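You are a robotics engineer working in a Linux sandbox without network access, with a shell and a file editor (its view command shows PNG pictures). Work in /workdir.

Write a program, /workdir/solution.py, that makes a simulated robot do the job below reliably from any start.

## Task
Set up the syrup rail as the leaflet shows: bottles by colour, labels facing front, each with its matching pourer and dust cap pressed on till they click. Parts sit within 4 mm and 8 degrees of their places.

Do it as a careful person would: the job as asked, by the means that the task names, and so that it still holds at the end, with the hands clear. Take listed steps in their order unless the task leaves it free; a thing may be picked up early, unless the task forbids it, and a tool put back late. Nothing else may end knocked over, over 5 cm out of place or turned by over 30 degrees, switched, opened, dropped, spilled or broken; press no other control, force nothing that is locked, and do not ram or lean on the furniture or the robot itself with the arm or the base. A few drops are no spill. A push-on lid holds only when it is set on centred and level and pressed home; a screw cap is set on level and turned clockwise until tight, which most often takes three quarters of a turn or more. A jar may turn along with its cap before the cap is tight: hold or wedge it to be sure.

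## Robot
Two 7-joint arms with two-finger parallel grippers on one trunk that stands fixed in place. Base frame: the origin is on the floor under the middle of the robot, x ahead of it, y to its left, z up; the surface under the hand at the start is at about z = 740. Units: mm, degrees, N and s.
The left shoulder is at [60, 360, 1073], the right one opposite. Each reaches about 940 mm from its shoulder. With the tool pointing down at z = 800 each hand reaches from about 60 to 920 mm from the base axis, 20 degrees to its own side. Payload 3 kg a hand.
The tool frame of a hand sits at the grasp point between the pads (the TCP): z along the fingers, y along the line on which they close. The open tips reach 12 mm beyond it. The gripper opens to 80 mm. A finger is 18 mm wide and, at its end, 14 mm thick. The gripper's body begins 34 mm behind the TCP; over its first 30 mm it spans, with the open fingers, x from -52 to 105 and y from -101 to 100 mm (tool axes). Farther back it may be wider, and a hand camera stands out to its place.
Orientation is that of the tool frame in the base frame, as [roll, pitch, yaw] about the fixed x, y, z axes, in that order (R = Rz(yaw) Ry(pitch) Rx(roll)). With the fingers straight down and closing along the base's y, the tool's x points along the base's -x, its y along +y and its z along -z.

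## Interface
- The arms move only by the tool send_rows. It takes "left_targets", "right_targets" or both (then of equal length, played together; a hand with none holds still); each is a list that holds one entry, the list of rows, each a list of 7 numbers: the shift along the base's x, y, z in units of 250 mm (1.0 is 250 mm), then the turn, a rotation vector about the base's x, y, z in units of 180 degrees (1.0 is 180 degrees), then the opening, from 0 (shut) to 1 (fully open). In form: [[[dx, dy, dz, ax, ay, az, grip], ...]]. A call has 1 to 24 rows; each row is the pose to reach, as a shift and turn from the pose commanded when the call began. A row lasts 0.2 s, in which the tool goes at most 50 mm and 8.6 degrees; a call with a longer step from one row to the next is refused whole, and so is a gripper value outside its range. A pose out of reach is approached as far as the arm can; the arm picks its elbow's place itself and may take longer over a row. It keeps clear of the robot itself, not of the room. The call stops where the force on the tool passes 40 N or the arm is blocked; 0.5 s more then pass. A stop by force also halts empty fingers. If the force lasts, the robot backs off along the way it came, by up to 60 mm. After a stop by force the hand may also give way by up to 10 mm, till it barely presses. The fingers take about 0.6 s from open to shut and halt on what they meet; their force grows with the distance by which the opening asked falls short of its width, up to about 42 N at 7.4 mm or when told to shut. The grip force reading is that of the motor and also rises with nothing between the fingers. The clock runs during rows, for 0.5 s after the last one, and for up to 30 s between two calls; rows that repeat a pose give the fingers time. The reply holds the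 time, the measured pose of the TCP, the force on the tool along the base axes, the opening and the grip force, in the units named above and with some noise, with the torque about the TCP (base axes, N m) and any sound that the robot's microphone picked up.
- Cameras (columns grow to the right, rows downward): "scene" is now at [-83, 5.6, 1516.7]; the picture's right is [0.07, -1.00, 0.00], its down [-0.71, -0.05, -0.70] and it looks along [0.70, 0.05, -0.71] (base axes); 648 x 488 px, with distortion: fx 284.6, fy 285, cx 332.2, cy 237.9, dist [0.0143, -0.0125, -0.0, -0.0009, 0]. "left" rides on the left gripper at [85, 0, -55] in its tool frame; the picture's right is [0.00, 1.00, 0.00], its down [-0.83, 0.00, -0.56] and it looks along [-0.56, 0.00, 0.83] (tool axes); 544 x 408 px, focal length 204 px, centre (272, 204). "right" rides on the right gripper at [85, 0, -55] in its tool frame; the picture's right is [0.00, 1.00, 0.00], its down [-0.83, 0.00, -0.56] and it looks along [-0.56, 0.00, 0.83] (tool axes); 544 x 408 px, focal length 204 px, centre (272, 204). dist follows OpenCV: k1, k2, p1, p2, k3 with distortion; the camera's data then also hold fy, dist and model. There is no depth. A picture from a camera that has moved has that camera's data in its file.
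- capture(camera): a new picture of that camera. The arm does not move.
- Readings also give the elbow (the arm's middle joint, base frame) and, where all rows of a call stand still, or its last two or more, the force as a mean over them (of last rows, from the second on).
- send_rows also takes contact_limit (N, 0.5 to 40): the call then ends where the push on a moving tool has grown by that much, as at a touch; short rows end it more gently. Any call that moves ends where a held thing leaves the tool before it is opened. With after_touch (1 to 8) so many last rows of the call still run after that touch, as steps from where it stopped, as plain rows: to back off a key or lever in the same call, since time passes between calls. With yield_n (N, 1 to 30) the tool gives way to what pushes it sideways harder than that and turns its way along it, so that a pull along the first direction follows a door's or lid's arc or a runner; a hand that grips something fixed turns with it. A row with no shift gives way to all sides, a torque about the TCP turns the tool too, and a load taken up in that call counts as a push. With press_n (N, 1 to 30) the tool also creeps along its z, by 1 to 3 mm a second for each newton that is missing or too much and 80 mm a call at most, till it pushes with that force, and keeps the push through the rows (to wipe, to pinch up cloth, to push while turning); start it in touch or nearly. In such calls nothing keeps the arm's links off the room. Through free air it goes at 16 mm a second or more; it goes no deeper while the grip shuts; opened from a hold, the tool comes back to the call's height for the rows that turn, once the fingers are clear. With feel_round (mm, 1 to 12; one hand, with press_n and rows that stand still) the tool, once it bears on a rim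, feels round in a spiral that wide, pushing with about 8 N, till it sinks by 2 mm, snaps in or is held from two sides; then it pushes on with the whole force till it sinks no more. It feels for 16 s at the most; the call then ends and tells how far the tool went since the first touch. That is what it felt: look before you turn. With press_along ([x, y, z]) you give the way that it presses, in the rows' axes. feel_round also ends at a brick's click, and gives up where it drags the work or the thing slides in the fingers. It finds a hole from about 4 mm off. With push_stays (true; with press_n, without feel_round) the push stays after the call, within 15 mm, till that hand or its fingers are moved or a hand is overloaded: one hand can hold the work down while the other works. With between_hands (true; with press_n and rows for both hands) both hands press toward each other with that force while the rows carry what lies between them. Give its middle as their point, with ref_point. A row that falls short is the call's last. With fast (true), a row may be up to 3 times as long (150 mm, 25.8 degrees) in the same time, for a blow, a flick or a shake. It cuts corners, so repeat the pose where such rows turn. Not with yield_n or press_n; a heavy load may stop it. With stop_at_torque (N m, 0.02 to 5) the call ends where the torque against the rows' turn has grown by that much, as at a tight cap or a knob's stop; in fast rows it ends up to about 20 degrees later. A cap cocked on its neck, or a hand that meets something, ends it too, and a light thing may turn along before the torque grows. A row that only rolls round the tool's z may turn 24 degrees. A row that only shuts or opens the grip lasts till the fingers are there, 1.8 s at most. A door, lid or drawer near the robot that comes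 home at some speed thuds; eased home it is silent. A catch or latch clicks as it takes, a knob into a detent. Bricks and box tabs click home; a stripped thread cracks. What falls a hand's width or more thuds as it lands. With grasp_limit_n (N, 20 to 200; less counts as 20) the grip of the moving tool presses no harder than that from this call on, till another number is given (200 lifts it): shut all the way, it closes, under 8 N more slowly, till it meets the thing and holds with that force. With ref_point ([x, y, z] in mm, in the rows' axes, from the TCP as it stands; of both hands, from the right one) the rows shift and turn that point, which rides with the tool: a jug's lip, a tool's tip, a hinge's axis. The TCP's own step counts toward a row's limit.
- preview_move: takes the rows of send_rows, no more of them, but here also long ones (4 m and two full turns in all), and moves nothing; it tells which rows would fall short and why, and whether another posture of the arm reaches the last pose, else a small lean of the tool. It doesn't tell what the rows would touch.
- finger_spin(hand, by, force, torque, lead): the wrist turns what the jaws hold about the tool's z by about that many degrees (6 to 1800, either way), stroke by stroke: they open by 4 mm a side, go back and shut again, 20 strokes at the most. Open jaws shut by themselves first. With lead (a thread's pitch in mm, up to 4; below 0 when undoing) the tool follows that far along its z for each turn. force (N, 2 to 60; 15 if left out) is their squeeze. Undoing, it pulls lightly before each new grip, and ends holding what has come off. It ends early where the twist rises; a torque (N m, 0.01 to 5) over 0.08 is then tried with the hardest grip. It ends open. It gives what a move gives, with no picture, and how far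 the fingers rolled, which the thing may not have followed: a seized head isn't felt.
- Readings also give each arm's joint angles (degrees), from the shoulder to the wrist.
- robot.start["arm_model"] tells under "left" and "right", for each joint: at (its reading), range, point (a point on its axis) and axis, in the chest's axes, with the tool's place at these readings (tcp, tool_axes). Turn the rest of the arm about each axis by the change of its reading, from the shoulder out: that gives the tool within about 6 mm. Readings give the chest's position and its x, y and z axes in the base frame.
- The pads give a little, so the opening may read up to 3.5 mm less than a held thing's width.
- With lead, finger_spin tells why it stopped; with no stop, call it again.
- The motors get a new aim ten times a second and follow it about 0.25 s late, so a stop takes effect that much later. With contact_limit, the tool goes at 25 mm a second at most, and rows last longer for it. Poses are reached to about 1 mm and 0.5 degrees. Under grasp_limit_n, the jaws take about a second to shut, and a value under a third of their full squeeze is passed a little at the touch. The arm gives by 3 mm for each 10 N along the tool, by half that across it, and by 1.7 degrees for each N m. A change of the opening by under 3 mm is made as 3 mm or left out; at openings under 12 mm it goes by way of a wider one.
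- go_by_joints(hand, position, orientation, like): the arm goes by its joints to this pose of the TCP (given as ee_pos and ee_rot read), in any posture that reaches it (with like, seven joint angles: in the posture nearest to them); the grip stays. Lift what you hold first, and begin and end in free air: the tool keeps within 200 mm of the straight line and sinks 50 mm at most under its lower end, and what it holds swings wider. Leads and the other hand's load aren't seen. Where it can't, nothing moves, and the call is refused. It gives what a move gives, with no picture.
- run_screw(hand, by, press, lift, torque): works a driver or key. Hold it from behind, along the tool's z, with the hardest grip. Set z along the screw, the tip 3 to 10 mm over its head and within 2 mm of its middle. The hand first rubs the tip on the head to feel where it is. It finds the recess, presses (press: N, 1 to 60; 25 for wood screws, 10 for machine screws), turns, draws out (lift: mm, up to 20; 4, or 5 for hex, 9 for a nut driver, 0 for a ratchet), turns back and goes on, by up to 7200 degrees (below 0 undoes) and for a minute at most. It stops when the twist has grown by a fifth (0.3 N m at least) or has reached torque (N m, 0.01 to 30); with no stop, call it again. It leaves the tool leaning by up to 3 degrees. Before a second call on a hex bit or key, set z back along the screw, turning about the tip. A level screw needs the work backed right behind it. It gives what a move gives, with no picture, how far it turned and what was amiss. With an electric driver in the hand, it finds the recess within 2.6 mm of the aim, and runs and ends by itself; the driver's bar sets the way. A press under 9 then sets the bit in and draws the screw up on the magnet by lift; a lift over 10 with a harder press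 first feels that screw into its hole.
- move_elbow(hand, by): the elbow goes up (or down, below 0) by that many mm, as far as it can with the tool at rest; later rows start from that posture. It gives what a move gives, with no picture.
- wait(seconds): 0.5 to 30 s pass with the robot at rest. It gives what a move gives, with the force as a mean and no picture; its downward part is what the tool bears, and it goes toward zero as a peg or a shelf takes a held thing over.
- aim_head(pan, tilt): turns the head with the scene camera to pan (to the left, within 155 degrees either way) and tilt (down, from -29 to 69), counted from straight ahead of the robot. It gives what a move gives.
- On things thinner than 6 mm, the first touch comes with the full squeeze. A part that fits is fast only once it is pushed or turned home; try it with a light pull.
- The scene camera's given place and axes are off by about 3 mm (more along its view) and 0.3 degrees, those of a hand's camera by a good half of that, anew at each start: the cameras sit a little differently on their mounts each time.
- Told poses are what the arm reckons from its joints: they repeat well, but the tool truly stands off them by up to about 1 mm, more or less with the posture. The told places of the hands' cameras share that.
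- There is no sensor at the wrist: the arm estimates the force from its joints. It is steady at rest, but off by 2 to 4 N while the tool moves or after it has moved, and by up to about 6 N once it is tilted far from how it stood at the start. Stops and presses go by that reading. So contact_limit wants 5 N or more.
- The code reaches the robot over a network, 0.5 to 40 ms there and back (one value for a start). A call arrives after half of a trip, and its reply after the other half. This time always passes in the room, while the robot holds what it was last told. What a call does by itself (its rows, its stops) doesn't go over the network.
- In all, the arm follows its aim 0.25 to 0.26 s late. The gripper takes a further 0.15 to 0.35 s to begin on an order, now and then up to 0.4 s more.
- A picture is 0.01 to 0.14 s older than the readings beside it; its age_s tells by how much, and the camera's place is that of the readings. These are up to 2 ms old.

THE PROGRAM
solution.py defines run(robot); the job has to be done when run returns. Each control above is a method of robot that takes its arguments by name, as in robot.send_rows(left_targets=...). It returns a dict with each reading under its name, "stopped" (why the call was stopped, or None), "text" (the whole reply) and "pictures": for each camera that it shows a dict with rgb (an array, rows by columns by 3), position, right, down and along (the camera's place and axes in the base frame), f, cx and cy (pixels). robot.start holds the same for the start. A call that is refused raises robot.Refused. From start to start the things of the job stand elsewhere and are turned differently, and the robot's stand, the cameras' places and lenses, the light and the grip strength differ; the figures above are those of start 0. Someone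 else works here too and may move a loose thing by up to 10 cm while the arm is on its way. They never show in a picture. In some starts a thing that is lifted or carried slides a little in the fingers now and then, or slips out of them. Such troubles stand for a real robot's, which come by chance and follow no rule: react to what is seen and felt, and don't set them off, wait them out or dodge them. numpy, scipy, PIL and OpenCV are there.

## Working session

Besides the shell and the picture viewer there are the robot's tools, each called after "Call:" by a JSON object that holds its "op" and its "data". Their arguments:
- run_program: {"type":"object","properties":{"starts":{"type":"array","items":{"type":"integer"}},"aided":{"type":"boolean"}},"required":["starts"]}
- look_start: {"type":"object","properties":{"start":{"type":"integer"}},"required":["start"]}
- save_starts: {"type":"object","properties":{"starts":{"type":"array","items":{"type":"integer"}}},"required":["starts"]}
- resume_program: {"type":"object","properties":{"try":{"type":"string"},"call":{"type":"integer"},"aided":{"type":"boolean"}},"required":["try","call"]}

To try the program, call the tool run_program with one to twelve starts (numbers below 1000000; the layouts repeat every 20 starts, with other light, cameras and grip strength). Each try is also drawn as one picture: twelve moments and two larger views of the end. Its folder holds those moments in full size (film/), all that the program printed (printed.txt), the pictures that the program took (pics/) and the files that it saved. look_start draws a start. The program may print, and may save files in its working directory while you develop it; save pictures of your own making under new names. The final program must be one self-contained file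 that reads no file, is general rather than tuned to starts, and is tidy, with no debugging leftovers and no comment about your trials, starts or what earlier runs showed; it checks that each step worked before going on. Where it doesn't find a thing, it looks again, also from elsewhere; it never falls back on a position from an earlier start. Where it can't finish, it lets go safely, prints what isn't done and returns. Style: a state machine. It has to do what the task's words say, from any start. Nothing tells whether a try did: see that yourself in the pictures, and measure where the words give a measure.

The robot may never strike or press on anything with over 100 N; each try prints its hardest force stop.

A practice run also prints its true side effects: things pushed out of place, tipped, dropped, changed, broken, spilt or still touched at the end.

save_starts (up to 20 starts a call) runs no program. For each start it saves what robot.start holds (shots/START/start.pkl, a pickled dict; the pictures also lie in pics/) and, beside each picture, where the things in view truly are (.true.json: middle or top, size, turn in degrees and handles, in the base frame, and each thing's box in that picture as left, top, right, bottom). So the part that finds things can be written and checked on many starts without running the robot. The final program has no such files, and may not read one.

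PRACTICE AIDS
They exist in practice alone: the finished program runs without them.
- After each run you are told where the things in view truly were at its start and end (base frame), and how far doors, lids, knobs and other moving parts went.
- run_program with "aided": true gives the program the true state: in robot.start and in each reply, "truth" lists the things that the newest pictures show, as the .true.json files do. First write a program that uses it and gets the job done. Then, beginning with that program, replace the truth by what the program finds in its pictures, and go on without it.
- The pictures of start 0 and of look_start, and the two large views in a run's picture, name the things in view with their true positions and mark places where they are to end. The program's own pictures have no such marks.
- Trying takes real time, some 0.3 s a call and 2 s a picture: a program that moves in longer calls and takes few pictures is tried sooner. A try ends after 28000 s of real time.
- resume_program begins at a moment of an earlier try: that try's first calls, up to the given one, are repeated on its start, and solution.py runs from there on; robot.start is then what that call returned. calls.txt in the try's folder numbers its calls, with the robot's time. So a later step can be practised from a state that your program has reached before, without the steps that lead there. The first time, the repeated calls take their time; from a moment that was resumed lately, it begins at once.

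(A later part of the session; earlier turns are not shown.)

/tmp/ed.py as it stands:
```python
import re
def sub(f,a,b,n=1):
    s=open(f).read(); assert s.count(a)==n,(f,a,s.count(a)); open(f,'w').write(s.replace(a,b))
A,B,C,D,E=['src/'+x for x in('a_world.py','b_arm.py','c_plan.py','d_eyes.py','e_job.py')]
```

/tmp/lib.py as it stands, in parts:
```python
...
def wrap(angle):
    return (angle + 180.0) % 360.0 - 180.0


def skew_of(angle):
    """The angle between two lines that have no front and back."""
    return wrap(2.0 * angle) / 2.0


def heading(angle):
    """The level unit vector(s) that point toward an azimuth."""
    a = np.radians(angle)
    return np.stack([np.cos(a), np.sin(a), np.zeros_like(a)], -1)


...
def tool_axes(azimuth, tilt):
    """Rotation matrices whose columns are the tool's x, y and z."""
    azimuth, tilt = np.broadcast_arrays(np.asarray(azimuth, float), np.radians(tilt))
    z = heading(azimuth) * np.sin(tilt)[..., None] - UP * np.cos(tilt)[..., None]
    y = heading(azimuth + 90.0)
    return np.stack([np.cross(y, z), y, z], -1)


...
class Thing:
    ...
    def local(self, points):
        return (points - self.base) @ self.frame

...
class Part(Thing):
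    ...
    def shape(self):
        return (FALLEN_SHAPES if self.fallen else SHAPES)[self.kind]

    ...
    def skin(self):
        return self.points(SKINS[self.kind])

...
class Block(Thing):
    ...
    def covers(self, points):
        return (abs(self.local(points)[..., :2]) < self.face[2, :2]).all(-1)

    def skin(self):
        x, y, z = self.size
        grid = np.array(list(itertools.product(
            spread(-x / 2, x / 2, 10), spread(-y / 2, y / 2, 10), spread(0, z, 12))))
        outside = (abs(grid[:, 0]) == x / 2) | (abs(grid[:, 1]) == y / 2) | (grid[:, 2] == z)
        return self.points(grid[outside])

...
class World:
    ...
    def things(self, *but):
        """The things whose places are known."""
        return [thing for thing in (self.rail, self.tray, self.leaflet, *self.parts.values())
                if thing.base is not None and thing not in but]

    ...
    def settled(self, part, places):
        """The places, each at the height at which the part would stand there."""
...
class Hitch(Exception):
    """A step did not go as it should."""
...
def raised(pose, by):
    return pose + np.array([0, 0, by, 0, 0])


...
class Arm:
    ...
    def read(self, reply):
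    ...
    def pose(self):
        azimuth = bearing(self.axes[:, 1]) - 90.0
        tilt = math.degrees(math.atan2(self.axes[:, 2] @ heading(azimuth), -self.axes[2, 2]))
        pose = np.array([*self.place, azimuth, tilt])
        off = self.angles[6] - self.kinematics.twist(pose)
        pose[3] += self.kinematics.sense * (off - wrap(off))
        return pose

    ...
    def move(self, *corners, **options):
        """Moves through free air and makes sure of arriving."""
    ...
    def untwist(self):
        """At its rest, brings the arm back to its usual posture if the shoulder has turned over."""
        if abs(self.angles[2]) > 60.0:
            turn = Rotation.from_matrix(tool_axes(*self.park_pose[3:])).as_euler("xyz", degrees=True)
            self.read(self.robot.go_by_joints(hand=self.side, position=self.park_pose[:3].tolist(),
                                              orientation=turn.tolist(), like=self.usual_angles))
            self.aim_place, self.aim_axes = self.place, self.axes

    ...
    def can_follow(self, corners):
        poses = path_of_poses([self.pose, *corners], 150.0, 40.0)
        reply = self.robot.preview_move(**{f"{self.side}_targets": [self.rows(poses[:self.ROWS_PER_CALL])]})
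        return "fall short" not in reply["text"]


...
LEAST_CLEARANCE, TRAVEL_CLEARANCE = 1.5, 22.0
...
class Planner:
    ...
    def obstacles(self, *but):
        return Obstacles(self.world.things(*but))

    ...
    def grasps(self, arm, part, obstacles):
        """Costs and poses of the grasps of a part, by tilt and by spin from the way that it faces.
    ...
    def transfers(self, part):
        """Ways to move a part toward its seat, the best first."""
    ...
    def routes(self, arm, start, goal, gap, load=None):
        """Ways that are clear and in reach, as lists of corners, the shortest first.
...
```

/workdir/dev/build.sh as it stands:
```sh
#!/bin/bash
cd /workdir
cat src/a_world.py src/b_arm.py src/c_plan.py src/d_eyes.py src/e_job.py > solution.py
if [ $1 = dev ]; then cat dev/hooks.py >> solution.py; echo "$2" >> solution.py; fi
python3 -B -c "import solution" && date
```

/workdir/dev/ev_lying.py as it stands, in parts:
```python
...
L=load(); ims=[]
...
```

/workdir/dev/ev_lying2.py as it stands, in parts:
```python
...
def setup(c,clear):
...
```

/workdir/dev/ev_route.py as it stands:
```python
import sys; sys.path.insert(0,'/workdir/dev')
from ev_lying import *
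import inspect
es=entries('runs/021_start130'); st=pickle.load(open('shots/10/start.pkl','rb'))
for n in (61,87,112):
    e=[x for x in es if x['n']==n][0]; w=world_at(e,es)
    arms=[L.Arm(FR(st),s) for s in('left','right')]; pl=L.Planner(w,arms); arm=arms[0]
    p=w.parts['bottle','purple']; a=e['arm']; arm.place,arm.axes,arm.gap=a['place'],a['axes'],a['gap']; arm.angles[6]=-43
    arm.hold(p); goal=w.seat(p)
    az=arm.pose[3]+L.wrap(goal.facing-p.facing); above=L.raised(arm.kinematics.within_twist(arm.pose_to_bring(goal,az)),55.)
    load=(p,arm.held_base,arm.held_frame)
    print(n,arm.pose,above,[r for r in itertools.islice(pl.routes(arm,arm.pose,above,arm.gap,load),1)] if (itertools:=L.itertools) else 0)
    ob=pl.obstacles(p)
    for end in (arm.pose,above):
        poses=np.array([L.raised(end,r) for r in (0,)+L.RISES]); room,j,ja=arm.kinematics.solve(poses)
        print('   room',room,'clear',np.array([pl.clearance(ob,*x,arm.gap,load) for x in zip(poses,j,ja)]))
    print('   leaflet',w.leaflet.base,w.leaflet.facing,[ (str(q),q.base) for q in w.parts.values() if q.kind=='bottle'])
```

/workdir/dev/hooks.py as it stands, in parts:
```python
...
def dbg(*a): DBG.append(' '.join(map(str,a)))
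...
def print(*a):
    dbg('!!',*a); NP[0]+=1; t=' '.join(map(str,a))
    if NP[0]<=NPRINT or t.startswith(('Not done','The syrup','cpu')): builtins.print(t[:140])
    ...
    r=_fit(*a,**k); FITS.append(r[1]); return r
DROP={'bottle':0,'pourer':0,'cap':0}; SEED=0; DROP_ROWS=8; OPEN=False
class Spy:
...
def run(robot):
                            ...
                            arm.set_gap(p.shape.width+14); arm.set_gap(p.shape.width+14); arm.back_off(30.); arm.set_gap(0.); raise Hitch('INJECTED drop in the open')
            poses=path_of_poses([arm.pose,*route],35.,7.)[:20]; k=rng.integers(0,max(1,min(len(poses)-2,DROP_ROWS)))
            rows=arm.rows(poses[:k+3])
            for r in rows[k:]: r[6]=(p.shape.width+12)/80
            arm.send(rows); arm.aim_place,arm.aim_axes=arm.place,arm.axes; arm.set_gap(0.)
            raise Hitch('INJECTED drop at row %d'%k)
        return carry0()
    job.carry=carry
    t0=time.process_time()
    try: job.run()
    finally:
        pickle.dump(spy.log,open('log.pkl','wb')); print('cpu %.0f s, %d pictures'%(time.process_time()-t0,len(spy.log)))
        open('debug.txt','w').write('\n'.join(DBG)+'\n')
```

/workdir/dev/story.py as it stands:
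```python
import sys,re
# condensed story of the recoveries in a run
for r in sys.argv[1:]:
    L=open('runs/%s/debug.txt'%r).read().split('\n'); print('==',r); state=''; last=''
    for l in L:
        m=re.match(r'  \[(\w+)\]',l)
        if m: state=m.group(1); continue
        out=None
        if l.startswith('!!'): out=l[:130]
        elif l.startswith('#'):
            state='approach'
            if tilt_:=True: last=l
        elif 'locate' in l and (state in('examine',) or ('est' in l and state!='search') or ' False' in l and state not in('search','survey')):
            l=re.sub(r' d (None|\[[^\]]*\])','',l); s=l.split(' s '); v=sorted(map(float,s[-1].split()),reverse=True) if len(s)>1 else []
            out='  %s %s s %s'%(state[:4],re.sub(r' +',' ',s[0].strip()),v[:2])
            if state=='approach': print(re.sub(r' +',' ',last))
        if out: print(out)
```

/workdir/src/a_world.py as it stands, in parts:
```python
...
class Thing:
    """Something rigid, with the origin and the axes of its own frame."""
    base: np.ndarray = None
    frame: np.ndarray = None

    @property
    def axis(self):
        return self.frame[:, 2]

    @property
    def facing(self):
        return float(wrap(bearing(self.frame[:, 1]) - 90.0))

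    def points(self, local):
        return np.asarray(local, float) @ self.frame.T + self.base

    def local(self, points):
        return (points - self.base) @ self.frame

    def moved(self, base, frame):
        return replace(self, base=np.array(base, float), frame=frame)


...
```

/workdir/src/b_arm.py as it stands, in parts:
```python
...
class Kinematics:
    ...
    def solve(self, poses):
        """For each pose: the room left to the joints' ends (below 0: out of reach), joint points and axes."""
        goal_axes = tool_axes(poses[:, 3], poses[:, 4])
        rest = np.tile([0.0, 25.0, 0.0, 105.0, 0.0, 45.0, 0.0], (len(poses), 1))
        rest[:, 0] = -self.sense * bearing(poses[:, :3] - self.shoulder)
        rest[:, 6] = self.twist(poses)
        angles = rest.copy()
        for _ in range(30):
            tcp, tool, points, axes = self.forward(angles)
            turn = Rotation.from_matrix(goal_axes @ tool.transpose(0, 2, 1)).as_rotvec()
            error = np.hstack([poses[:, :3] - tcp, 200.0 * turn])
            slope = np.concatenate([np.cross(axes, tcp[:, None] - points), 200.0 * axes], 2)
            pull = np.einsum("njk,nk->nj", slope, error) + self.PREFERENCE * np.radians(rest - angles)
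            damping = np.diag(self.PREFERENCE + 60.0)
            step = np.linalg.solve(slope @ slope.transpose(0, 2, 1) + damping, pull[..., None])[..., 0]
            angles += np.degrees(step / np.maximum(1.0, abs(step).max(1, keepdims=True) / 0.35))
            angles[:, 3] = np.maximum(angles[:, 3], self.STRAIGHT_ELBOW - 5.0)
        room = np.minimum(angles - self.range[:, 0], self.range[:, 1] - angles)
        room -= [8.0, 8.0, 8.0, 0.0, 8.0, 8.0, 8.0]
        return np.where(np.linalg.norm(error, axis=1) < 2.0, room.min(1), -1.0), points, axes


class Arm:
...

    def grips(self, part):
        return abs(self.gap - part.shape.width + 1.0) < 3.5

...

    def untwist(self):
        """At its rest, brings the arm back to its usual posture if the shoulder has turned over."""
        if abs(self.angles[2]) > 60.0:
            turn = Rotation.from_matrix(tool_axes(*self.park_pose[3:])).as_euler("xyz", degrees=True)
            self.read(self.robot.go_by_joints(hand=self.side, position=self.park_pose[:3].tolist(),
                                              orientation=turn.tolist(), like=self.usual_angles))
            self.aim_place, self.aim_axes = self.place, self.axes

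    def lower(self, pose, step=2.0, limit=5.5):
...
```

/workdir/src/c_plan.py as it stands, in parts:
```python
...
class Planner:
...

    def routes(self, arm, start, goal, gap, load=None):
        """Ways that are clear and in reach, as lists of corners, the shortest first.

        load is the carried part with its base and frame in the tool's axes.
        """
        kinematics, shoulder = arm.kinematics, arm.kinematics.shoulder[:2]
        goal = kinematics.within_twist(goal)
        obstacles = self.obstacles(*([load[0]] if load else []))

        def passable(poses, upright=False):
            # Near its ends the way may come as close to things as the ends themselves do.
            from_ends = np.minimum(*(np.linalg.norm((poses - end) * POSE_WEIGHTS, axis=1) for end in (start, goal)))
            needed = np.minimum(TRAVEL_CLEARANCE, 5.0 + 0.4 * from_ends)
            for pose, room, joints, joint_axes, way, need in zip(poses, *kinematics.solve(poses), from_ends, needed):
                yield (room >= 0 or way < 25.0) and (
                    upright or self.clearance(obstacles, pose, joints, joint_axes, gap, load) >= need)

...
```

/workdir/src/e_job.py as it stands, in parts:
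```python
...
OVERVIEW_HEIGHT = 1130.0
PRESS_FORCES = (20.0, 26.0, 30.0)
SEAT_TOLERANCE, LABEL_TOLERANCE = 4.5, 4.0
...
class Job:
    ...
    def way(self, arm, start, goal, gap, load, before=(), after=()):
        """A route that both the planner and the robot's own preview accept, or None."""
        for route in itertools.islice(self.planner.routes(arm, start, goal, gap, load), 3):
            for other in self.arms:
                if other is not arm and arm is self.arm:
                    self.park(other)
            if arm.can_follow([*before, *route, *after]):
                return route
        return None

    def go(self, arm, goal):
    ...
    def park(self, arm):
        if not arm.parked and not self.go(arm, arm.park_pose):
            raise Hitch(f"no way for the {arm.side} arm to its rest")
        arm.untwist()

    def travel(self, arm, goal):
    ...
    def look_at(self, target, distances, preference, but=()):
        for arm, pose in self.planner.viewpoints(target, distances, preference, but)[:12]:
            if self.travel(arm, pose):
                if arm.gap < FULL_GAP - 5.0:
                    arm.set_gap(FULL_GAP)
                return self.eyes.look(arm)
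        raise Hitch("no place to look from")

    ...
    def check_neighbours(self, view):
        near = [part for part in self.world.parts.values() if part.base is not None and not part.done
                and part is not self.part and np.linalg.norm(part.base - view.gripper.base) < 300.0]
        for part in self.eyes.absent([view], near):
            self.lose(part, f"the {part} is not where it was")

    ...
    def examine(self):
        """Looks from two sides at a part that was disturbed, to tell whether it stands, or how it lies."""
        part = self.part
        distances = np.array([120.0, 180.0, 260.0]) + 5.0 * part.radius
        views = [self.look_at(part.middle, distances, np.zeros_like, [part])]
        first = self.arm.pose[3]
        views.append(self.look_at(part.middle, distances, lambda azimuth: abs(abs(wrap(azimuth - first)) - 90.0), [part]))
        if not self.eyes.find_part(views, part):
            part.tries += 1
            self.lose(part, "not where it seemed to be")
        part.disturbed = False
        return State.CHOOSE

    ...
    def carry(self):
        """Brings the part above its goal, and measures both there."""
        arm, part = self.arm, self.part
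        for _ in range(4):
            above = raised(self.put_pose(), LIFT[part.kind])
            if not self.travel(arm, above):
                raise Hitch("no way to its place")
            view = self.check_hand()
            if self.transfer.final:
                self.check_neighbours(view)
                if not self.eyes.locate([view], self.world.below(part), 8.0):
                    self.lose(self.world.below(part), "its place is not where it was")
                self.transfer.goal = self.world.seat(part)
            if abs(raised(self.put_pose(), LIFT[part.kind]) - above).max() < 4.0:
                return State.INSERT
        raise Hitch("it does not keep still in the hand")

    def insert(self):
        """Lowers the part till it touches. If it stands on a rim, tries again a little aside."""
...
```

```bash
cd /workdir; cat dev/ev_lying2.py; python3 dev/story.py 015_start106 016_start12{0,1,2,3,4,5} 019_start12{6,7,9} 020_start1{26,27,29,30} | grep -E '^==|Not done|syrup|INJ|left the tool|exam locate' | cut -c1-120 | head -120
```

```text
from ev_lying import *
cases=[]
if not os.path.exists('/tmp/cases.pkl'):
  for r in sorted(glob.glob('runs/016_*')):
    rig=Rig(L,r); es=rig.es; done=set()
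    for i,e in enumerate(es):
        if e['state']!='search' or i<6: continue
        ov=[x for x in es[:i] if x['state']=='survey'][-3:]; w=world_at(e,es); eyes=L.Eyes(None,w)
        T={}
        for x in ov+[e]: T.update(x['T'])
        for p in w.parts.values():
            t=T.get(tname(p))
            if not t or t['tilt']<20 or str(p) in done: continue
            done.add(str(p))
            p.base=None; p.disturbed=True; views=[rig.view(x) for x in ov+[e]]
            if eyes.find_part(views,p): cases.append((r,{k:v for k,v in e.items() if k in('parts','blocks','pockets','n')},(p.kind,p.colour),p.base,p.frame))
  pickle.dump(cases,open('/tmp/cases.pkl','wb'))
cases=pickle.load(open('/tmp/cases.pkl','rb'))
def setup(c,clear):
    r,e,key,b,f=c; w=world_at(e,None); p=w.parts[key]; p.base,p.frame=b,f
    w.tray_holes=[]
    for q in w.parts.values():
        if q is not p and q.base is not None and L.KINDS.index(q.kind)<=L.KINDS.index(p.kind) and clear and (q.kind=='bottle' or w.below(q).done):
            s=w.seat(q); q.base,q.frame,q.done=s.base,s.frame,True
    st=pickle.load(open('shots/%d/start.pkl'%(int(r[-3:])%20),'rb'))
    arms=[L.Arm(FR(st),s) for s in('left','right')]
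    return w,p,arms,L.Planner(w,arms)
if __name__=='__main__':
  for c in cases:
    out=''
    for clear in (0,1):
        w,p,arms,pl=setup(c,clear); ob=pl.obstacles(p); res=[]
        for sk in (0,15,30,45,60,75,90):
            pt=p.middle if sk>=75 else p.at(p.shape.grip_height)
            gap=p.shape.opening if sk==0 else {'pourer':80 if sk>30 else 50,'cap':42,'bottle':80}[p.kind]
            poses=[(*pt[:2],max(pt[2],w.surface(pt)+16.5),p.facing+s*sk+h,t) for s in(1,-1) for h in(0,180) for t in(0,-15,-25,-35,-45,15,25)]
            res.append(sum(np.isfinite(pl.pose_costs(a,poses,gap,45,ob,pt)[0]).sum() for a in arms))
        out+=' '+' '.join('%2d'%x for x in res)+' tr %2d |'%len(pl.transfers(p))
    print(c[0][-3:],'%-14s'%p,'rail y %4.0f x %4.0f'%tuple(w.rail.local(p.middle)[[1,0]]),'ang %3.0f'%abs(L.wrap(2*(p.facing-w.rail.facing))/2),'tray' if w.tray.covers(p.middle) else '    ',out,flush=True)
== 015_start106
!! carry, purple cap: the right arm was stopped: stopped in row 4 (right hand): the held thing left the tool; the comman
!! The syrup rail is set up.
== 016_start120
!! carry, green pourer: INJECTED drop at row 2
!! carry, yellow pourer: INJECTED drop at row 0
!! carry, blue pourer: INJECTED drop at row 7
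!! carry, purple pourer: INJECTED drop at row 5
!! carry, red cap: INJECTED drop at row 3
!! carry, yellow cap: INJECTED drop at row 4
!! Not done: green pourer, blue pourer, purple pourer, green cap, yellow cap, blue cap, purple cap
== 016_start121
!! carry, red bottle: INJECTED drop at row 1
!! carry, blue bottle: INJECTED drop at row 4
!! carry, purple bottle: INJECTED drop at row 0
!! carry, green pourer: INJECTED drop at row 4
!! carry, yellow pourer: INJECTED drop at row 1
!! carry, purple pourer: INJECTED drop at row 3
!! carry, red cap: INJECTED drop at row 3
!! Not done: blue bottle, green pourer, yellow pourer, blue pourer, purple pourer, red cap, green cap, yellow cap, blue 
== 016_start122
!! carry, purple pourer: INJECTED drop at row 1
!! carry, yellow pourer: INJECTED drop at row 5
!! carry, red pourer: INJECTED drop at row 0
!! carry, purple cap: INJECTED drop at row 3
!! carry, blue cap: INJECTED drop at row 7
!! carry, green cap: INJECTED drop at row 2
!! Not done: red pourer, yellow pourer, red cap, yellow cap, blue cap
== 016_start123
!! carry, yellow pourer: INJECTED drop at row 6
!! carry, red cap: INJECTED drop at row 3
!! carry, green cap: INJECTED drop at row 7
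!! carry, blue cap: INJECTED drop at row 4
!! carry, purple cap: INJECTED drop at row 6
!! Not done: yellow pourer, yellow cap, blue cap, purple cap
== 016_start124
!! carry, red bottle: INJECTED drop at row 1
!! carry, purple pourer: INJECTED drop at row 5
!! carry, blue pourer: INJECTED drop at row 1
!! carry, yellow cap: INJECTED drop at row 3
!! carry, green cap: INJECTED drop at row 0
!! carry, red cap: INJECTED drop at row 5
!! Not done: blue pourer, purple pourer, green cap, yellow cap, blue cap, purple cap
== 016_start125
!! carry, blue pourer: INJECTED drop at row 6
!! carry, yellow pourer: INJECTED drop at row 7
!! carry, green pourer: INJECTED drop at row 1
!! carry, red pourer: INJECTED drop at row 7
!! carry, purple cap: INJECTED drop at row 1
!! Not done: red pourer, green pourer, yellow pourer, blue pourer, red cap, green cap, yellow cap, blue cap
== 019_start126
!! carry, red pourer: INJECTED drop at row 2
  exam locate False red pourer [673.2 -85.5 740. ] 0.0 ERR [ 1.2 10.5 -18.2] s [0.17, 0.16]
  exam locate False red pourer [677.5 -99.3 754.5] 140.4 ERR [ -6.6 6.7 -19.5] tilt 0 est 90 s [0.26, 0.19]
  exam locate False red pourer [675.6 -91.8 754.5] -123.9 ERR [ -5.2 -8.8 -19.5] tilt 0 est 90 s [0.26, 0.24]
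  exam locate False red pourer [672.1 -91.7 754.5] -79.6 ERR [ 2.9 -11.2 -19.5] tilt 0 est 90 s [0.24, 0.24]
  exam locate False red pourer [681.8 -99.4 740. ] 0.0 ERR [ 9.8 -3.4 -18.2] s [0.19, 0.19]
  exam locate False red pourer [676. -85.6 740. ] 0.0 ERR [ 4. 10.4 -18.2] s [0.15, 0.15]
!! carry, green cap: INJECTED drop at row 2
  exam locate True green cap [ 645.1 -219.7 764. ] 0.0 ERR [0.1 2.3 0. ] s [0.37, 0.23]
!! carry, blue cap: INJECTED drop at row 2
  exam locate True blue cap [ 558.6 -108.1 740. ] 0.0 ERR [-0.4 -0.1 0. ] s [0.53, 0.35]
!! Not done: red pourer, red cap
== 019_start127
!! carry, blue bottle: INJECTED drop at row 0
  exam locate True blue bottle [546. 240. 740.] 0.0 ERR [-0. -0. 0.] yaw -162.0 s [0.38, 0.38]
!! carry, red bottle: INJECTED drop at row 0
  exam locate True red bottle [692.5 283.9 740. ] 0.0 ERR [-0.5 -0.1 0. ] yaw 154.0 s [0.44, 0.44]
!! carry, yellow pourer: INJECTED drop at row 2
  exam locate True yellow pourer [740.5 -98.1 740. ] 0.0 ERR [ -6.5 5.9 -18.2] s [0.2, 0.19]
  exam locate True yellow pourer [ 738.7 -101.1 740. ] 0.0 ERR [ -8.3 2.9 -18.2] s [0.2, 0.19]
  exam locate True yellow pourer [ 744.4 -102.6 754.5] 117.0 ERR [ -9.8 15.5 -19.5] tilt 0 est 90 s [0.21, 0.21]
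!! carry, green pourer: INJECTED drop at row 2
  exam locate True green pourer [ 635.4 -175.1 754.5] -25.2 ERR [0.6 0.2 0.5] tilt 93 est 90 s [0.33, 0.33]
!! carry, blue cap: INJECTED drop at row 1
  exam locate True blue cap [ 757.7 -281. 764. ] 0.0 ERR [-0.3 0. 0. ] s [0.52, 0.52]
!! Not done: green pourer, yellow pourer, green cap, yellow cap
== 019_start129
!! carry, red bottle: INJECTED drop at row 2
  exam locate True red bottle [568.6 352.3 740. ] 0.0 ERR [-0.4 0.3 0. ] yaw 166.0 s [0.4, 0.4]
!! carry, purple pourer: INJECTED drop at row 0
  exam locate True purple pourer [565.6 -19.7 764. ] 0.0 ERR [-0.4 0.3 -0.2] s [0.3, 0.15]
!! carry, blue pourer: INJECTED drop at row 1
  exam locate True blue pourer [541.6 5.1 764. ] 0.0 ERR [ -8.4 3.1 -18.2] tilt 2 est 0 s [0.19, 0.19]
  exam locate True blue pourer [554.8 -9. 764. ] 0.0 ERR [ 4.8 -11. -18.2] tilt 2 est 0 s [0.19, 0.17]
  exam locate False blue pourer [570.9 -6.5 764. ] 0.0 ERR [ 20.9 -8.5 -18.2] tilt 2 est 0 s [0.19, 0.16]
  exam locate False blue pourer [553.3 -7.3 764. ] 0.0 ERR [ 3.3 -9.3 -18.2] tilt 2 est 0 s [0.17, 0.17]
  exam locate False blue pourer [558.2 0.7 764. ] 0.0 ERR [ 8.2 -1.3 -18.2] tilt 2 est 0 s [0.18, 0.18]
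  exam locate False blue pourer [550.4 0.9 778.5] 64.2 ERR [ 7.3 13.1 -19.5] tilt 2 est 90 s [0.19, 0.19]
!! carry, yellow pourer: INJECTED drop at row 1
  exam locate True yellow pourer [657.6 28.4 764. ] 0.0 ERR [-0.4 0.4 -0.2] s [0.4, 0.22]
!! carry, purple cap: INJECTED drop at row 0
  exam locate True purple cap [639.4 -50.3 764. ] 0.0 ERR [-0.6 -0.3 0. ] s [0.39, 0.23]
!! carry, yellow cap: INJECTED drop at row 0
  exam locate True yellow cap [516.3 -83.9 764. ] 0.0 ERR [0.3 0.1 0. ] s [0.42, 0.25]
!! carry, red cap: INJECTED drop at row 0
  exam locate True red cap [538.2 -73.8 764. ] 0.0 ERR [0.2 0.2 0. ] s [0.51, 0.28]
  exam locate True red cap [539. -73.6 764. ] 0.0 ERR [-0. 0.4 0. ] s [0.49, 0.29]
  exam locate True red cap [539.3 -73.3 764. ] 0.0 ERR [0.3 0.7 0. ] s [0.5, 0.3]
  exam locate True red cap [539.5 -73.3 764. ] 0.0 ERR [ 0.5 -0.3 0. ] s [0.5, 0.29]
  exam locate True red cap [539.6 -73.2 764. ] 0.0 ERR [-0.4 -0.2 0. ] s [0.49, 0.28]
  exam locate True red cap [539.7 -73.2 764. ] 0.0 ERR [-0.3 -0.2 0. ] s [0.5, 0.29]
!! Not done: blue pourer, red cap, blue cap
== 020_start126
!! carry, red cap: INJECTED drop in the open
  exam locate True red cap [544.6 26.3 740. ] 0.0 ERR [-0.4 1.3 0. ] s [0.58, 0.33]
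!! carry, green cap: INJECTED drop in the open
  exam locate True green cap [473.8 125. 748. ] -44.7 ERR [-0.9 1.9 0. ] tilt 89 est 90 s [0.52, 0.52]
!! carry, blue cap: INJECTED drop in the open
  exam locate True blue cap [591.1 -53.8 748. ] -59.5 ERR [-0.3 -0. 0. ] tilt 89 est 90 s [0.56, 0.56]
!! The syrup rail is set up.
== 020_start127
!! carry, blue bottle: INJECTED drop in the open
  exam locate True blue bottle [577.5 59.1 766. ] 121.7 ERR [ 0.4 -1.4 0. ] yaw -0.3 tilt 90 est 90 s [0.42, 0.27]
!! carry, blue bottle: the left arm was stopped: stopped in row 4 (left hand): the held thing left the tool; the command
  exam locate True blue bottle [536.8 91.3 766. ] 123.5 ERR [ 0.4 -0.6 0. ] yaw 0.5 tilt 90 est 90 s [0.36, 0.28]
  exam locate True blue bottle [672.4 448.8 766. ] 92.6 ERR [-0.3 -0.3 0. ] yaw 179.6 tilt 90 est 90 s [0.52, 0.52]
  exam locate True blue bottle [668.8 421.8 766. ] 94.4 ERR [ 0.3 -0.5 0. ] yaw 0.4 tilt 90 est 90 s [0.39, 0.39]
  exam locate True blue bottle [678.8 445.5 766. ] 92.4 ERR [ 2.3 -0.6 0. ] yaw -178.6 tilt 90 est 90 s [0.48, 0.31]
  exam locate True blue bottle [674.8 453.5 740. ] 0.0 ERR [-0.2 -0.5 0. ] yaw -110.0 s [0.39, 0.39]
```

```bash
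cd /workdir; cat > /tmp/t.py <<'E'
import sys; sys.path.insert(0,'/workdir/dev')
from ev_lying2 import *
for c in cases:
    out=''
    for clear in (0,1):
        w,p,arms,pl=setup(c,clear); p.fallen=p.lies; w.tray_holes=[np.array([x,30.,24.]) for x in(-104,-52,0,52,104)]
        ob=pl.obstacles(p); g=[pl.grasps(a,p,ob)[0] for a in arms]
        ok=np.isfinite(np.minimum(*g)).any(1)
        out+=' picks %-22s tr %2d |'%([t for t,o in zip(p.shape.tilts,ok) if o],len(pl.transfers(p)))
    print(c[0][-3:],'%-14s'%p,'rail y %4.0f x %4.0f'%tuple(w.rail.local(p.middle)[[1,0]]),'ang %4.0f'%L.wrap(p.facing-w.rail.facing),'tray y %4.0f x %4.0f'%tuple(w.tray.local(p.middle)[[1,0]]),out,flush=True)
E
python3 /tmp/t.py
```

```text
120 green pourer   rail y  169 x  222 ang  -44 tray y  114 x  -87  picks [45, 55, 65, 75, 90, -65, -75, -90] tr 42 | picks [45, 55, 65, 75, 90, -65, -75, -90] tr 41 |
120 blue pourer    rail y  124 x  160 ang   71 tray y  125 x  -12  picks [45, 65, 75, 90, -75, -90] tr 27 | picks [45, 55, 65, 75, 90, -65, -75, -90] tr 38 |
120 purple pourer  rail y  125 x   72 ang -151 tray y   84 x   66  picks []                     tr  0 | picks []                     tr  0 |
120 yellow cap     rail y  200 x   87 ang  -88 tray y   25 x   19  picks [55, 65, 75, 90, -65, -75, -90] tr 33 | picks [55, 65, 75, 90, -65, -75, -90] tr 32 |
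121 blue bottle    rail y -170 x  121 ang  -81 tray y -284 x  287  picks [75, 90, -65, -75, -90] tr 36 | picks [75, 90, -65, -75, -90] tr 45 |
121 green pourer   rail y  135 x  118 ang   73 tray y  -69 x   71  picks []                     tr  0 | picks []                     tr  0 |
121 yellow pourer  rail y  186 x  -53 ang -121 tray y -147 x  -85  picks []                     tr  0 | picks []                     tr  0 |
121 purple pourer  rail y  240 x  151 ang   83 tray y   31 x   23  picks []                     tr  0 | picks []                     tr  0 |
121 red cap        rail y  150 x  229 ang  136 tray y   21 x  140  picks []                     tr  0 | picks []                     tr  0 |
122 yellow pourer  rail y  -34 x  236 ang  104 tray y   76 x  105  picks [90]                   tr  0 | picks [90]                   tr  0 |
122 red pourer     rail y -100 x   96 ang  105 tray y  187 x    2  picks [90]                   tr  3 | picks [90]                   tr  3 |
122 blue cap       rail y -198 x  159 ang -123 tray y   96 x  -75  picks [45, 55, 65, 75, 90, -65, -75, -90] tr 34 | picks [45, 55, 65, 75, 90, -65, -75, -90] tr 26 |
123 yellow pourer  rail y   32 x -229 ang -130 tray y   73 x   77  picks []                     tr  0 | picks []                     tr  0 |
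123 blue cap       rail y  128 x -171 ang  156 tray y  135 x  -17  picks [45, 55, 65, 75, 90, -75, -90] tr 26 | picks [45, 55, 65, 75, 90, -75, -90] tr 23 |
123 purple cap     rail y   62 x -160 ang  -20 tray y  143 x   50  picks []                     tr  0 | picks []                     tr  0 |
124 purple pourer  rail y -108 x  118 ang   29 tray y   77 x  157  picks []                     tr  0 | picks []                     tr  0 |
124 blue pourer    rail y  -80 x -100 ang  125 tray y  177 x  -39  picks []                     tr  0 | picks []                     tr  0 |
124 yellow cap     rail y -146 x  -62 ang  -22 tray y  103 x  -26  picks [65, 75, 90, -75, -90] tr 24 | picks [65, 75, 90, -75, -90] tr 24 |
124 green cap      rail y -195 x   88 ang  128 tray y    3 x  100  picks [45, 55, 65, 75, 90, -65, -75, -90] tr 38 | picks [45, 55, 65, 75, 90, -65, -75, -90] tr 38 |
125 blue pourer    rail y  -86 x   99 ang   -5 tray y  187 x  149  picks []                     tr  0 | picks []                     tr  0 |
125 yellow pourer  rail y  -61 x  -46 ang  164 tray y  179 x    3  picks []                     tr  0 | picks []                     tr  0 |
125 green pourer   rail y  -59 x  -81 ang   28 tray y  174 x  -33  picks []                     tr  0 | picks []                     tr  0 |
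125 red pourer     rail y -152 x  -33 ang  -66 tray y   94 x   34  picks [65, 75, 90, -90]      tr 12 | picks [65, 75, 90, -90]      tr 12 |
```

```bash
cd /workdir; cat > /tmp/e.py <<'E'
exec(open('/tmp/ed.py').read())
sub(B,"room.min(1), -1.0), points, axes","room.min(1), -np.inf), points, axes")
sub(B,'''    def untwist(self):
        """At its rest, brings the arm back to its usual posture if the shoulder has turned over."""
        if abs(self.angles[2]) > 60.0:
            turn = Rotation.from_matrix(tool_axes(*self.park_pose[3:])).as_euler("xyz", degrees=True)
            self.read(self.robot.go_by_joints(hand=self.side, position=self.park_pose[:3].tolist(),
                                              orientation=turn.tolist(), like=self.usual_angles))
            self.aim_place, self.aim_axes = self.place, self.axes
''','''    def swing_to_rest(self):
        """From high up, goes by its joints to its rest, and to its usual posture there."""
        turn = Rotation.from_matrix(tool_axes(*self.park_pose[3:])).as_euler("xyz", degrees=True)
        self.read(self.robot.go_by_joints(hand=self.side, position=self.park_pose[:3].tolist(),
                                          orientation=turn.tolist(), like=self.usual_angles))
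        self.aim_place, self.aim_axes = self.place, self.axes
''')
sub(B,'''    def grips(self, part):''','''    @property
    def turned_over(self):
        return abs(self.angles[2]) > 60.0

    def grips(self, part):''')
sub(C,'''    def routes(self, arm, start, goal, gap, load=None):
        """Ways that are clear and in reach, as lists of corners, the shortest first.

        load is the carried part with its base and frame in the tool's axes.
        """''','''    def routes(self, arm, start, goal, gap, load, slack=0.0):
        """Ways that are clear and in reach, as lists of corners, the shortest first.

        load is the carried part, if any, with its base and frame in the tool's axes.
        slack is given up from the margins, of the joints (degrees) and to the things (mm).
        """''')
sub(C,"needed = np.minimum(TRAVEL_CLEARANCE, 5.0 + 0.4 * from_ends)","needed = np.minimum(TRAVEL_CLEARANCE - slack, 5.0 + 0.4 * (from_ends - slack).clip(0.0))")
sub(C,"yield (room >= 0 or way < 25.0) and (","yield (room >= -slack or way < 25.0) and (")
sub(E,'''        for route in itertools.islice(self.planner.routes(arm, start, goal, gap, load), 3):
            for other in self.arms:
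                if other is not arm and arm is self.arm:
                    self.park(other)
            if arm.can_follow([*before, *route, *after]):
                return route
        return None
''','''        for slack in ROUTE_SLACKS:
            for route in itertools.islice(self.planner.routes(arm, start, goal, gap, load, slack), 3):
                for other in self.arms:
                    if other is not arm and arm is self.arm:
                        self.park(other)
                if arm.can_follow([*before, *route, *after]):
                    return route
        return None
''')
sub(E,"PRESS_FORCES = ","ROUTE_SLACKS = (0.0, 5.0)\nPRESS_FORCES = ")
sub(E,'''        if not arm.parked and not self.go(arm, arm.park_pose):
            raise Hitch(f"no way for the {arm.side} arm to its rest")
        arm.untwist()
''','''        if not (arm.parked or self.go(arm, arm.park_pose)):
            arm.move(raised(arm.pose, OVERVIEW_HEIGHT - arm.place[2]))
        if arm.turned_over or not arm.parked:
            arm.swing_to_rest()
''')
sub(E,'''        """Brings the part above its goal, and measures both there."""''','''        """Brings the part above its goal, and measures both there, unless the hand lies level and hides the goal."""''')
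sub(E,'''            if self.transfer.final:
                self.check_neighbours(view)''','''            if self.transfer.final and not part.fallen:
                self.check_neighbours(view)''')
sub(E,'''        first = self.arm.pose[3]
        views.append(self.look_at(part.middle, distances, lambda azimuth: abs(abs(wrap(azimuth - first)) - 90.0), [part]))
''','''        across = self.arm.pose[3] + 90.0
        views.append(self.look_at(part.middle, distances, lambda azimuth: abs(skew_of(azimuth - across)), [part]))
''')
H='dev/hooks.py'
sub(H,"    t0=time.process_time()\n",'''    movers={p for p in job.world.parts.values() if rng.random()<MOVE[p.kind]}; w=job.world
    def shift_belief(things,what):
        for _ in range(200):
            d=heading(rng.uniform(0,360))*rng.uniform(8,100); rest=np.vstack([t.skin() for t in w.things(*things) if not (things[0].__class__ is Part and things[0].kind!='bottle' and t is w.tray)])[:,:2]
            pts=np.vstack([t.skin()[::7] for t in things])[:,:2]+d[:2]
            if min(np.linalg.norm(rest-q,axis=1).min() for q in pts)>12:
                for t in things: t.base=t.base+d
                if len(things)==1 and isinstance(things[0],Part): things[0].base=w.settled(things[0],things[0].base)
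                dbg('!! INJECTED belief shift',what,d); return
    plan0=job.plan; blocks=set(MOVE_BLOCKS)
    def plan():
        p=job.part; n=sum(q.done for q in w.parts.values())
        if p in movers: movers.discard(p); shift_belief([p],p)
        if ('tray',n) in blocks: blocks.discard(('tray',n)); shift_belief([w.tray]+[q for q in w.parts.values() if q.base is not None and w.tray.covers(q.base)],'tray')
        if ('rail',n) in blocks: blocks.discard(('rail',n)); shift_belief([w.rail]+[q for q in w.parts.values() if q.done],'rail')
        if ('other',n) in blocks:
            blocks.discard(('other',n)); q=[q for q in w.parts.values() if q.kind==p.kind and q is not p and not q.done][0]; shift_belief([q],q)
        return plan0()
    job.plan=plan
    go0=job.go; stuck=[STUCK]
    def go(arm,goal):
        if goal is arm.park_pose and stuck[0] and not arm.held: stuck[0]-=1; dbg('!! INJECTED no way to rest'); return False
        return go0(arm,goal)
    job.go=go
    t0=time.process_time()
''')
sub(H,"OPEN=False","OPEN=False; MOVE={'bottle':0,'pourer':0,'cap':0}; MOVE_BLOCKS=[]; STUCK=0")
E
python3 /tmp/e.py; sed -i 's/arm.gap,load),1)\]/arm.gap,load,5.),1)]/' dev/ev_route.py; python3 dev/ev_route.py | grep -v leaflet; grep -n 'room' src/*.py | grep -v '^src/b_arm'; awk 'length>120{print FILENAME": "FNR}' src/*.py
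```

```text
61 [623.6 449.  953.  -34.6  -0.3] [710.6  -39.14 958.   -43.93  -0.3 ] [[array([ 588.53,   35.75, 1130.  ,  -43.93,   -0.3 ]), array([ 710.6 ,  -39.14, 1058.  ,  -43.93,   -0.3 ]), array([710.6 , -39.14, 958.  , -43.93,  -0.3 ])]]
   room [52.83 54.2  55.98 58.97 62.68 65.62] clear [40. 40. 40. 40. 40. 40.]
   room [23.78 21.32 17.93 11.33 -0.58  -inf] clear [17.   17.2  17.2  26.04 29.35 40.  ]
87 [624.2 449.  951.6 -35.1  -0.2] [711.19 -39.71 957.6  -44.03  -0.2 ] [[array([ 588.46,   35.63, 1130.  ,  -44.03,   -0.2 ]), array([ 711.19,  -39.71, 1057.6 ,  -44.03,   -0.2 ]), array([711.19, -39.71, 957.6 , -44.03,  -0.2 ])]]
   room [52.84 54.19 55.95 58.91 62.6  65.74] clear [40. 40. 40. 40. 40. 40.]
   room [23.6  21.14 17.74 11.12 -0.93  -inf] clear [17.   17.2  17.2  26.04 29.35 40.  ]
112 [625.6 449.1 952.  -34.4  -0. ] [710.85 -39.77 957.9  -43.63  -0.  ] [[array([ 588.36,   35.47, 1130.  ,  -43.63,   -0.  ]), array([ 710.85,  -39.77, 1057.9 ,  -43.63,   -0.  ]), array([710.85, -39.77, 957.9 , -43.63,  -0.  ])]]
   room [53.04 54.39 56.15 59.12 62.81 65.52] clear [40. 40. 40. 40. 40. 40.]
   room [24.08 21.65 18.3  11.81  0.36  -inf] clear [16.93 17.18 17.18 26.02 29.32 40.  ]
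src/c_plan.py:74:        room, joints, joint_axes = arm.kinematics.solve(np.vstack([poses, raised(poses, lift)]))
src/c_plan.py:75:        room = room.reshape(2, -1).min(0)
src/c_plan.py:77:        for i in np.flatnonzero(room > 0):
src/c_plan.py:83:            costs[i] = (0.4 * abs(pose[4]) + 0.5 * max(pose[4], 0.0) + 0.6 * max(0.0, 25.0 - room[i])
src/c_plan.py:188:            room, joints, joint_axes = arm.kinematics.solve(poses)
src/c_plan.py:189:            for i in np.flatnonzero(room > 3.0):
src/c_plan.py:192:                            + 0.6 * max(0.0, 25.0 - room[i]) + 0.03 * abs(poses[i, 3] - arm.pose[3])
src/c_plan.py:212:            for pose, room, joints, joint_axes, way, need in zip(poses, *kinematics.solve(poses), from_ends, needed):
src/c_plan.py:213:                yield (room >= -slack or way < 25.0) and (
```

```bash
cd /workdir; dev/build.sh dev "MOVE={'bottle':.35,'pourer':.25,'cap':.25}; MOVE_BLOCKS=[('other',1),('tray',6),('rail',8),('other',11)]; STUCK=1; SEED=2; NPRINT=0"
```

```text
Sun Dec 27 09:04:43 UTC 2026
```

Call:
{"op": "run_program", "data": {"starts": [132,133,134,135], "aided": true}}

```text
start 132: the program ran to its end; ended at 1865 s after 954 calls; force stops 1, the hardest at 46 N; side effects: none; picture: runs/022_start132/film.png
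truly, at the start (base frame, mm): syrup rail middle [716.0, 108.0, 762.0], turned -101.0 degrees; small grenadine bottle middle [548.0, 250.0, 824.0], turned -84.0 degrees; small mint bottle middle [796.0, 446.0, 824.0], turned -126.0 degrees; small banana bottle middle [856.0, 303.0, 824.0], turned -42.0 degrees; small curacao bottle middle [455.0, 314.0, 824.0], turned -35.0 degrees; small violet bottle middle [584.0, 471.0, 824.0], turned -38.0 degrees; red pourer middle [660.0, -152.0, 780.0], turned -87.0 degrees; red dust cap middle [560.0, -220.0, 777.0], turned -87.0 degrees; green pourer middle [505.0, -161.0, 780.0], turned -87.0 degrees; green dust cap middle [716.0, -211.0, 777.0], turned -87.0 degrees; yellow pourer middle [712.0, -149.0, 780.0], turned -87.0 degrees; yellow dust cap middle [508.0, -223.0, 777.0], turned -87.0 degrees; blue pourer middle [557.0, -158.0, 780.0], turned -87.0 degrees; blue dust cap middle [612.0, -217.0, 777.0], turned -87.0 degrees; purple pourer middle [609.0, -155.0, 780.0], turned -87.0 degrees; purple dust cap middle [664.0, -214.0, 777.0], turned -87.0 degrees
truly, at the end (base frame, mm): syrup rail middle [716.0, 108.0, 762.0], turned -101.0 degrees; small grenadine bottle middle [744.0, 245.0, 830.0], turned -101.0 degrees; small mint bottle middle [730.0, 174.0, 830.0], turned -104.0 degrees; small banana bottle middle [716.0, 107.0, 830.0], turned -101.0 degrees; small curacao bottle middle [703.0, 39.0, 830.0], turned -102.0 degrees; small violet bottle middle [688.0, -31.0, 830.0], turned -101.0 degrees; red pourer middle [382.0, 190.0, 754.0], turned -134.0 degrees; red dust cap middle [560.0, -220.0, 777.0], turned -87.0 degrees; green pourer middle [504.0, -162.0, 780.0], turned -87.0 degrees; green dust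 cap middle [716.0, -211.0, 777.0], turned -87.0 degrees; yellow pourer middle [716.0, 107.0, 930.0], turned 110.0 degrees; yellow dust cap middle [716.0, 107.0, 960.0], turned -53.0 degrees; blue pourer middle [703.0, 39.0, 930.0], turned -83.0 degrees; blue dust cap middle [703.0, 39.0, 960.0], turned -74.0 degrees; purple pourer middle [688.0, -31.0, 930.0], turned -68.0 degrees; purple dust cap middle [688.0, -31.0, 960.0], turned -68.0 degrees
Not done: green bottle, red pourer, green pourer, red cap, green cap
cpu 647 s, 222 pictures

start 133: the program ran to its end; ended at 1243 s after 711 calls; force stops 0; side effects: none; picture: runs/022_start133/film.png
truly, at the start (base frame, mm): syrup rail middle [612.0, 82.0, 762.0], turned 171.0 degrees; small grenadine bottle middle [642.0, 204.0, 824.0], turned -86.0 degrees; small mint bottle middle [757.0, 345.0, 824.0], turned -114.0 degrees; small banana bottle middle [849.0, 178.0, 824.0], turned -93.0 degrees; small curacao bottle middle [531.0, 196.0, 824.0], turned -113.0 degrees; small violet bottle middle [631.0, 330.0, 824.0], turned -78.0 degrees; red pourer middle [566.0, -168.0, 780.0], turned -88.0 degrees; red dust cap middle [464.0, -233.0, 777.0], turned -88.0 degrees; green pourer middle [410.0, -173.0, 780.0], turned -88.0 degrees; green dust cap middle [620.0, -228.0, 777.0], turned -88.0 degrees; yellow pourer middle [618.0, -166.0, 780.0], turned -88.0 degrees; yellow dust cap middle [412.0, -235.0, 777.0], turned -88.0 degrees; blue pourer middle [462.0, -171.0, 780.0], turned -88.0 degrees; blue dust cap middle [516.0, -232.0, 777.0], turned -88.0 degrees; purple pourer middle [514.0, -170.0, 780.0], turned -88.0 degrees; purple dust cap middle [568.0, -230.0, 777.0], turned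 -88.0 degrees
truly, at the end (base frame, mm): syrup rail middle [612.0, 82.0, 762.0], turned 171.0 degrees; small grenadine bottle middle [751.0, 60.0, 830.0], turned 171.0 degrees; small mint bottle middle [682.0, 71.0, 830.0], turned 170.0 degrees; small banana bottle middle [611.0, 81.0, 830.0], turned 171.0 degrees; small curacao bottle middle [543.0, 92.0, 830.0], turned 172.0 degrees; small violet bottle middle [475.0, 103.0, 830.0], turned 171.0 degrees; red pourer middle [751.0, 60.0, 930.0], turned -82.0 degrees; red dust cap middle [464.0, -233.0, 777.0], turned -88.0 degrees; green pourer middle [682.0, 71.0, 930.0], turned -82.0 degrees; green dust cap middle [620.0, -228.0, 777.0], turned -88.0 degrees; yellow pourer middle [611.0, 81.0, 930.0], turned -67.0 degrees; yellow dust cap middle [412.0, -235.0, 777.0], turned -88.0 degrees; blue pourer middle [463.0, -171.0, 780.0], turned -88.0 degrees; blue dust cap middle [516.0, -232.0, 777.0], turned -88.0 degrees; purple pourer middle [514.0, -170.0, 780.0], turned -88.0 degrees; purple dust cap middle [568.0, -230.0, 777.0], turned -88.0 degrees
Not done: blue bottle, blue pourer, purple pourer, red cap, green cap, yellow cap, blue cap, purple cap
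cpu 307 s, 199 pictures

start 134: the program ran to its end; ended at 1502 s after 857 calls; force stops 0; side effects: none; picture: runs/022_start134/film.png
truly, at the start (base frame, mm): syrup rail middle [709.0, 25.0, 762.0], turned -98.0 degrees; small grenadine bottle middle [591.0, 196.0, 824.0], turned -43.0 degrees; small mint bottle middle [836.0, 421.0, 824.0], turned -136.0 degrees; small banana bottle middle [834.0, 213.0, 824.0], turned -110.0 degrees; small curacao bottle middle [466.0, 229.0, 824.0], turned -154.0 degrees; small violet bottle middle [619.0, 308.0, 824.0], turned -58.0 degrees; red pourer middle [745.0, -228.0, 780.0], turned -80.0 degrees; red dust cap middle [653.0, -308.0, 777.0], turned -80.0 degrees; green pourer middle [591.0, -256.0, 780.0], turned -80.0 degrees; green dust cap middle [807.0, -280.0, 777.0], turned -80.0 degrees; yellow pourer middle [796.0, -219.0, 780.0], turned -80.0 degrees; yellow dust cap middle [602.0, -317.0, 777.0], turned -80.0 degrees; blue pourer middle [642.0, -247.0, 780.0], turned -80.0 degrees; blue dust cap middle [705.0, -299.0, 777.0], turned -80.0 degrees; purple pourer middle [694.0, -238.0, 780.0], turned -80.0 degrees; purple dust cap middle [756.0, -289.0, 777.0], turned -80.0 degrees
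truly, at the end (base frame, mm): syrup rail middle [709.0, 25.0, 762.0], turned -98.0 degrees; small grenadine bottle middle [731.0, 163.0, 830.0], turned -98.0 degrees; small mint bottle middle [720.0, 95.0, 830.0], turned -99.0 degrees; small banana bottle middle [709.0, 24.0, 830.0], turned -98.0 degrees; small curacao bottle middle [698.0, -46.0, 830.0], turned -105.0 degrees; small violet bottle middle [690.0, -112.0, 830.0], turned -97.0 degrees; red pourer middle [731.0, 163.0, 930.0], turned 91.0 degrees; red dust cap middle [731.0, 163.0, 960.0], turned 139.0 degrees; green pourer middle [720.0, 95.0, 930.0], turned 77.0 degrees; green dust cap middle [720.0, 95.0, 960.0], turned -43.0 degrees; yellow pourer middle [709.0, 24.0, 930.0], turned -58.0 degrees; yellow dust cap middle [709.0, 24.0, 960.0], turned -41.0 degrees; blue pourer middle [698.0, -46.0, 930.0], turned -63.0 degrees; blue dust cap middle [698.0, -46.0, 960.0], turned -56.0 degrees; purple pourer middle [690.0, -112.0, 930.0], turned -87.0 degrees; purple dust cap middle [690.0, -112.0, 960.0], turned -54.0 degrees
The syrup rail is set up.
cpu 500 s, 198 pictures

start 135: the program ran to its end; ended at 1191 s after 693 calls; force stops 0; side effects: none; picture: runs/022_start135/film.png
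truly, at the start (base frame, mm): syrup rail middle [703.0, 141.0, 762.0], turned 96.0 degrees; small grenadine bottle middle [589.0, 276.0, 824.0], turned -68.0 degrees; small mint bottle middle [767.0, 509.0, 824.0], turned -126.0 degrees; small banana bottle middle [656.0, 401.0, 824.0], turned -48.0 degrees; small curacao bottle middle [570.0, 373.0, 824.0], turned -112.0 degrees; small violet bottle middle [632.0, 502.0, 824.0], turned -25.0 degrees; red pourer middle [699.0, -158.0, 780.0], turned -109.0 degrees; red dust cap middle [580.0, -183.0, 777.0], turned -109.0 degrees; green pourer middle [551.0, -107.0, 780.0], turned -109.0 degrees; green dust cap middle [727.0, -234.0, 777.0], turned -109.0 degrees; yellow pourer middle [748.0, -175.0, 780.0], turned -109.0 degrees; yellow dust cap middle [531.0, -166.0, 777.0], turned -109.0 degrees; blue pourer middle [600.0, -124.0, 780.0], turned -109.0 degrees; blue dust cap middle [629.0, -200.0, 777.0], turned -109.0 degrees; purple pourer middle [649.0, -141.0, 780.0], turned -109.0 degrees; purple dust cap middle [678.0, -217.0, 777.0], turned -109.0 degrees
truly, at the end (base frame, mm): syrup rail middle [703.0, 141.0, 762.0], turned 96.0 degrees; small grenadine bottle middle [720.0, 1.0, 830.0], turned 96.0 degrees; small mint bottle middle [711.0, 71.0, 830.0], turned 95.0 degrees; small banana bottle middle [704.0, 142.0, 830.0], turned 96.0 degrees; small curacao bottle middle [696.0, 209.0, 830.0], turned 96.0 degrees; small violet bottle middle [687.0, 279.0, 830.0], turned 95.0 degrees; red pourer middle [720.0, 1.0, 930.0], turned -88.0 degrees; red dust cap middle [580.0, -183.0, 777.0], turned -109.0 degrees; green pourer middle [711.0, 71.0, 930.0], turned -88.0 degrees; green dust cap middle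 [727.0, -234.0, 777.0], turned -109.0 degrees; yellow pourer middle [704.0, 142.0, 930.0], turned 17.0 degrees; yellow dust cap middle [531.0, -166.0, 777.0], turned -109.0 degrees; blue pourer middle [600.0, -124.0, 780.0], turned -109.0 degrees; blue dust cap middle [629.0, -200.0, 777.0], turned -109.0 degrees; purple pourer middle [649.0, -141.0, 780.0], turned -109.0 degrees; purple dust cap middle [678.0, -217.0, 777.0], turned -109.0 degrees
Not done: blue bottle, blue pourer, purple pourer, red cap, green cap, yellow cap, blue cap, purple cap
cpu 289 s, 192 pictures
```

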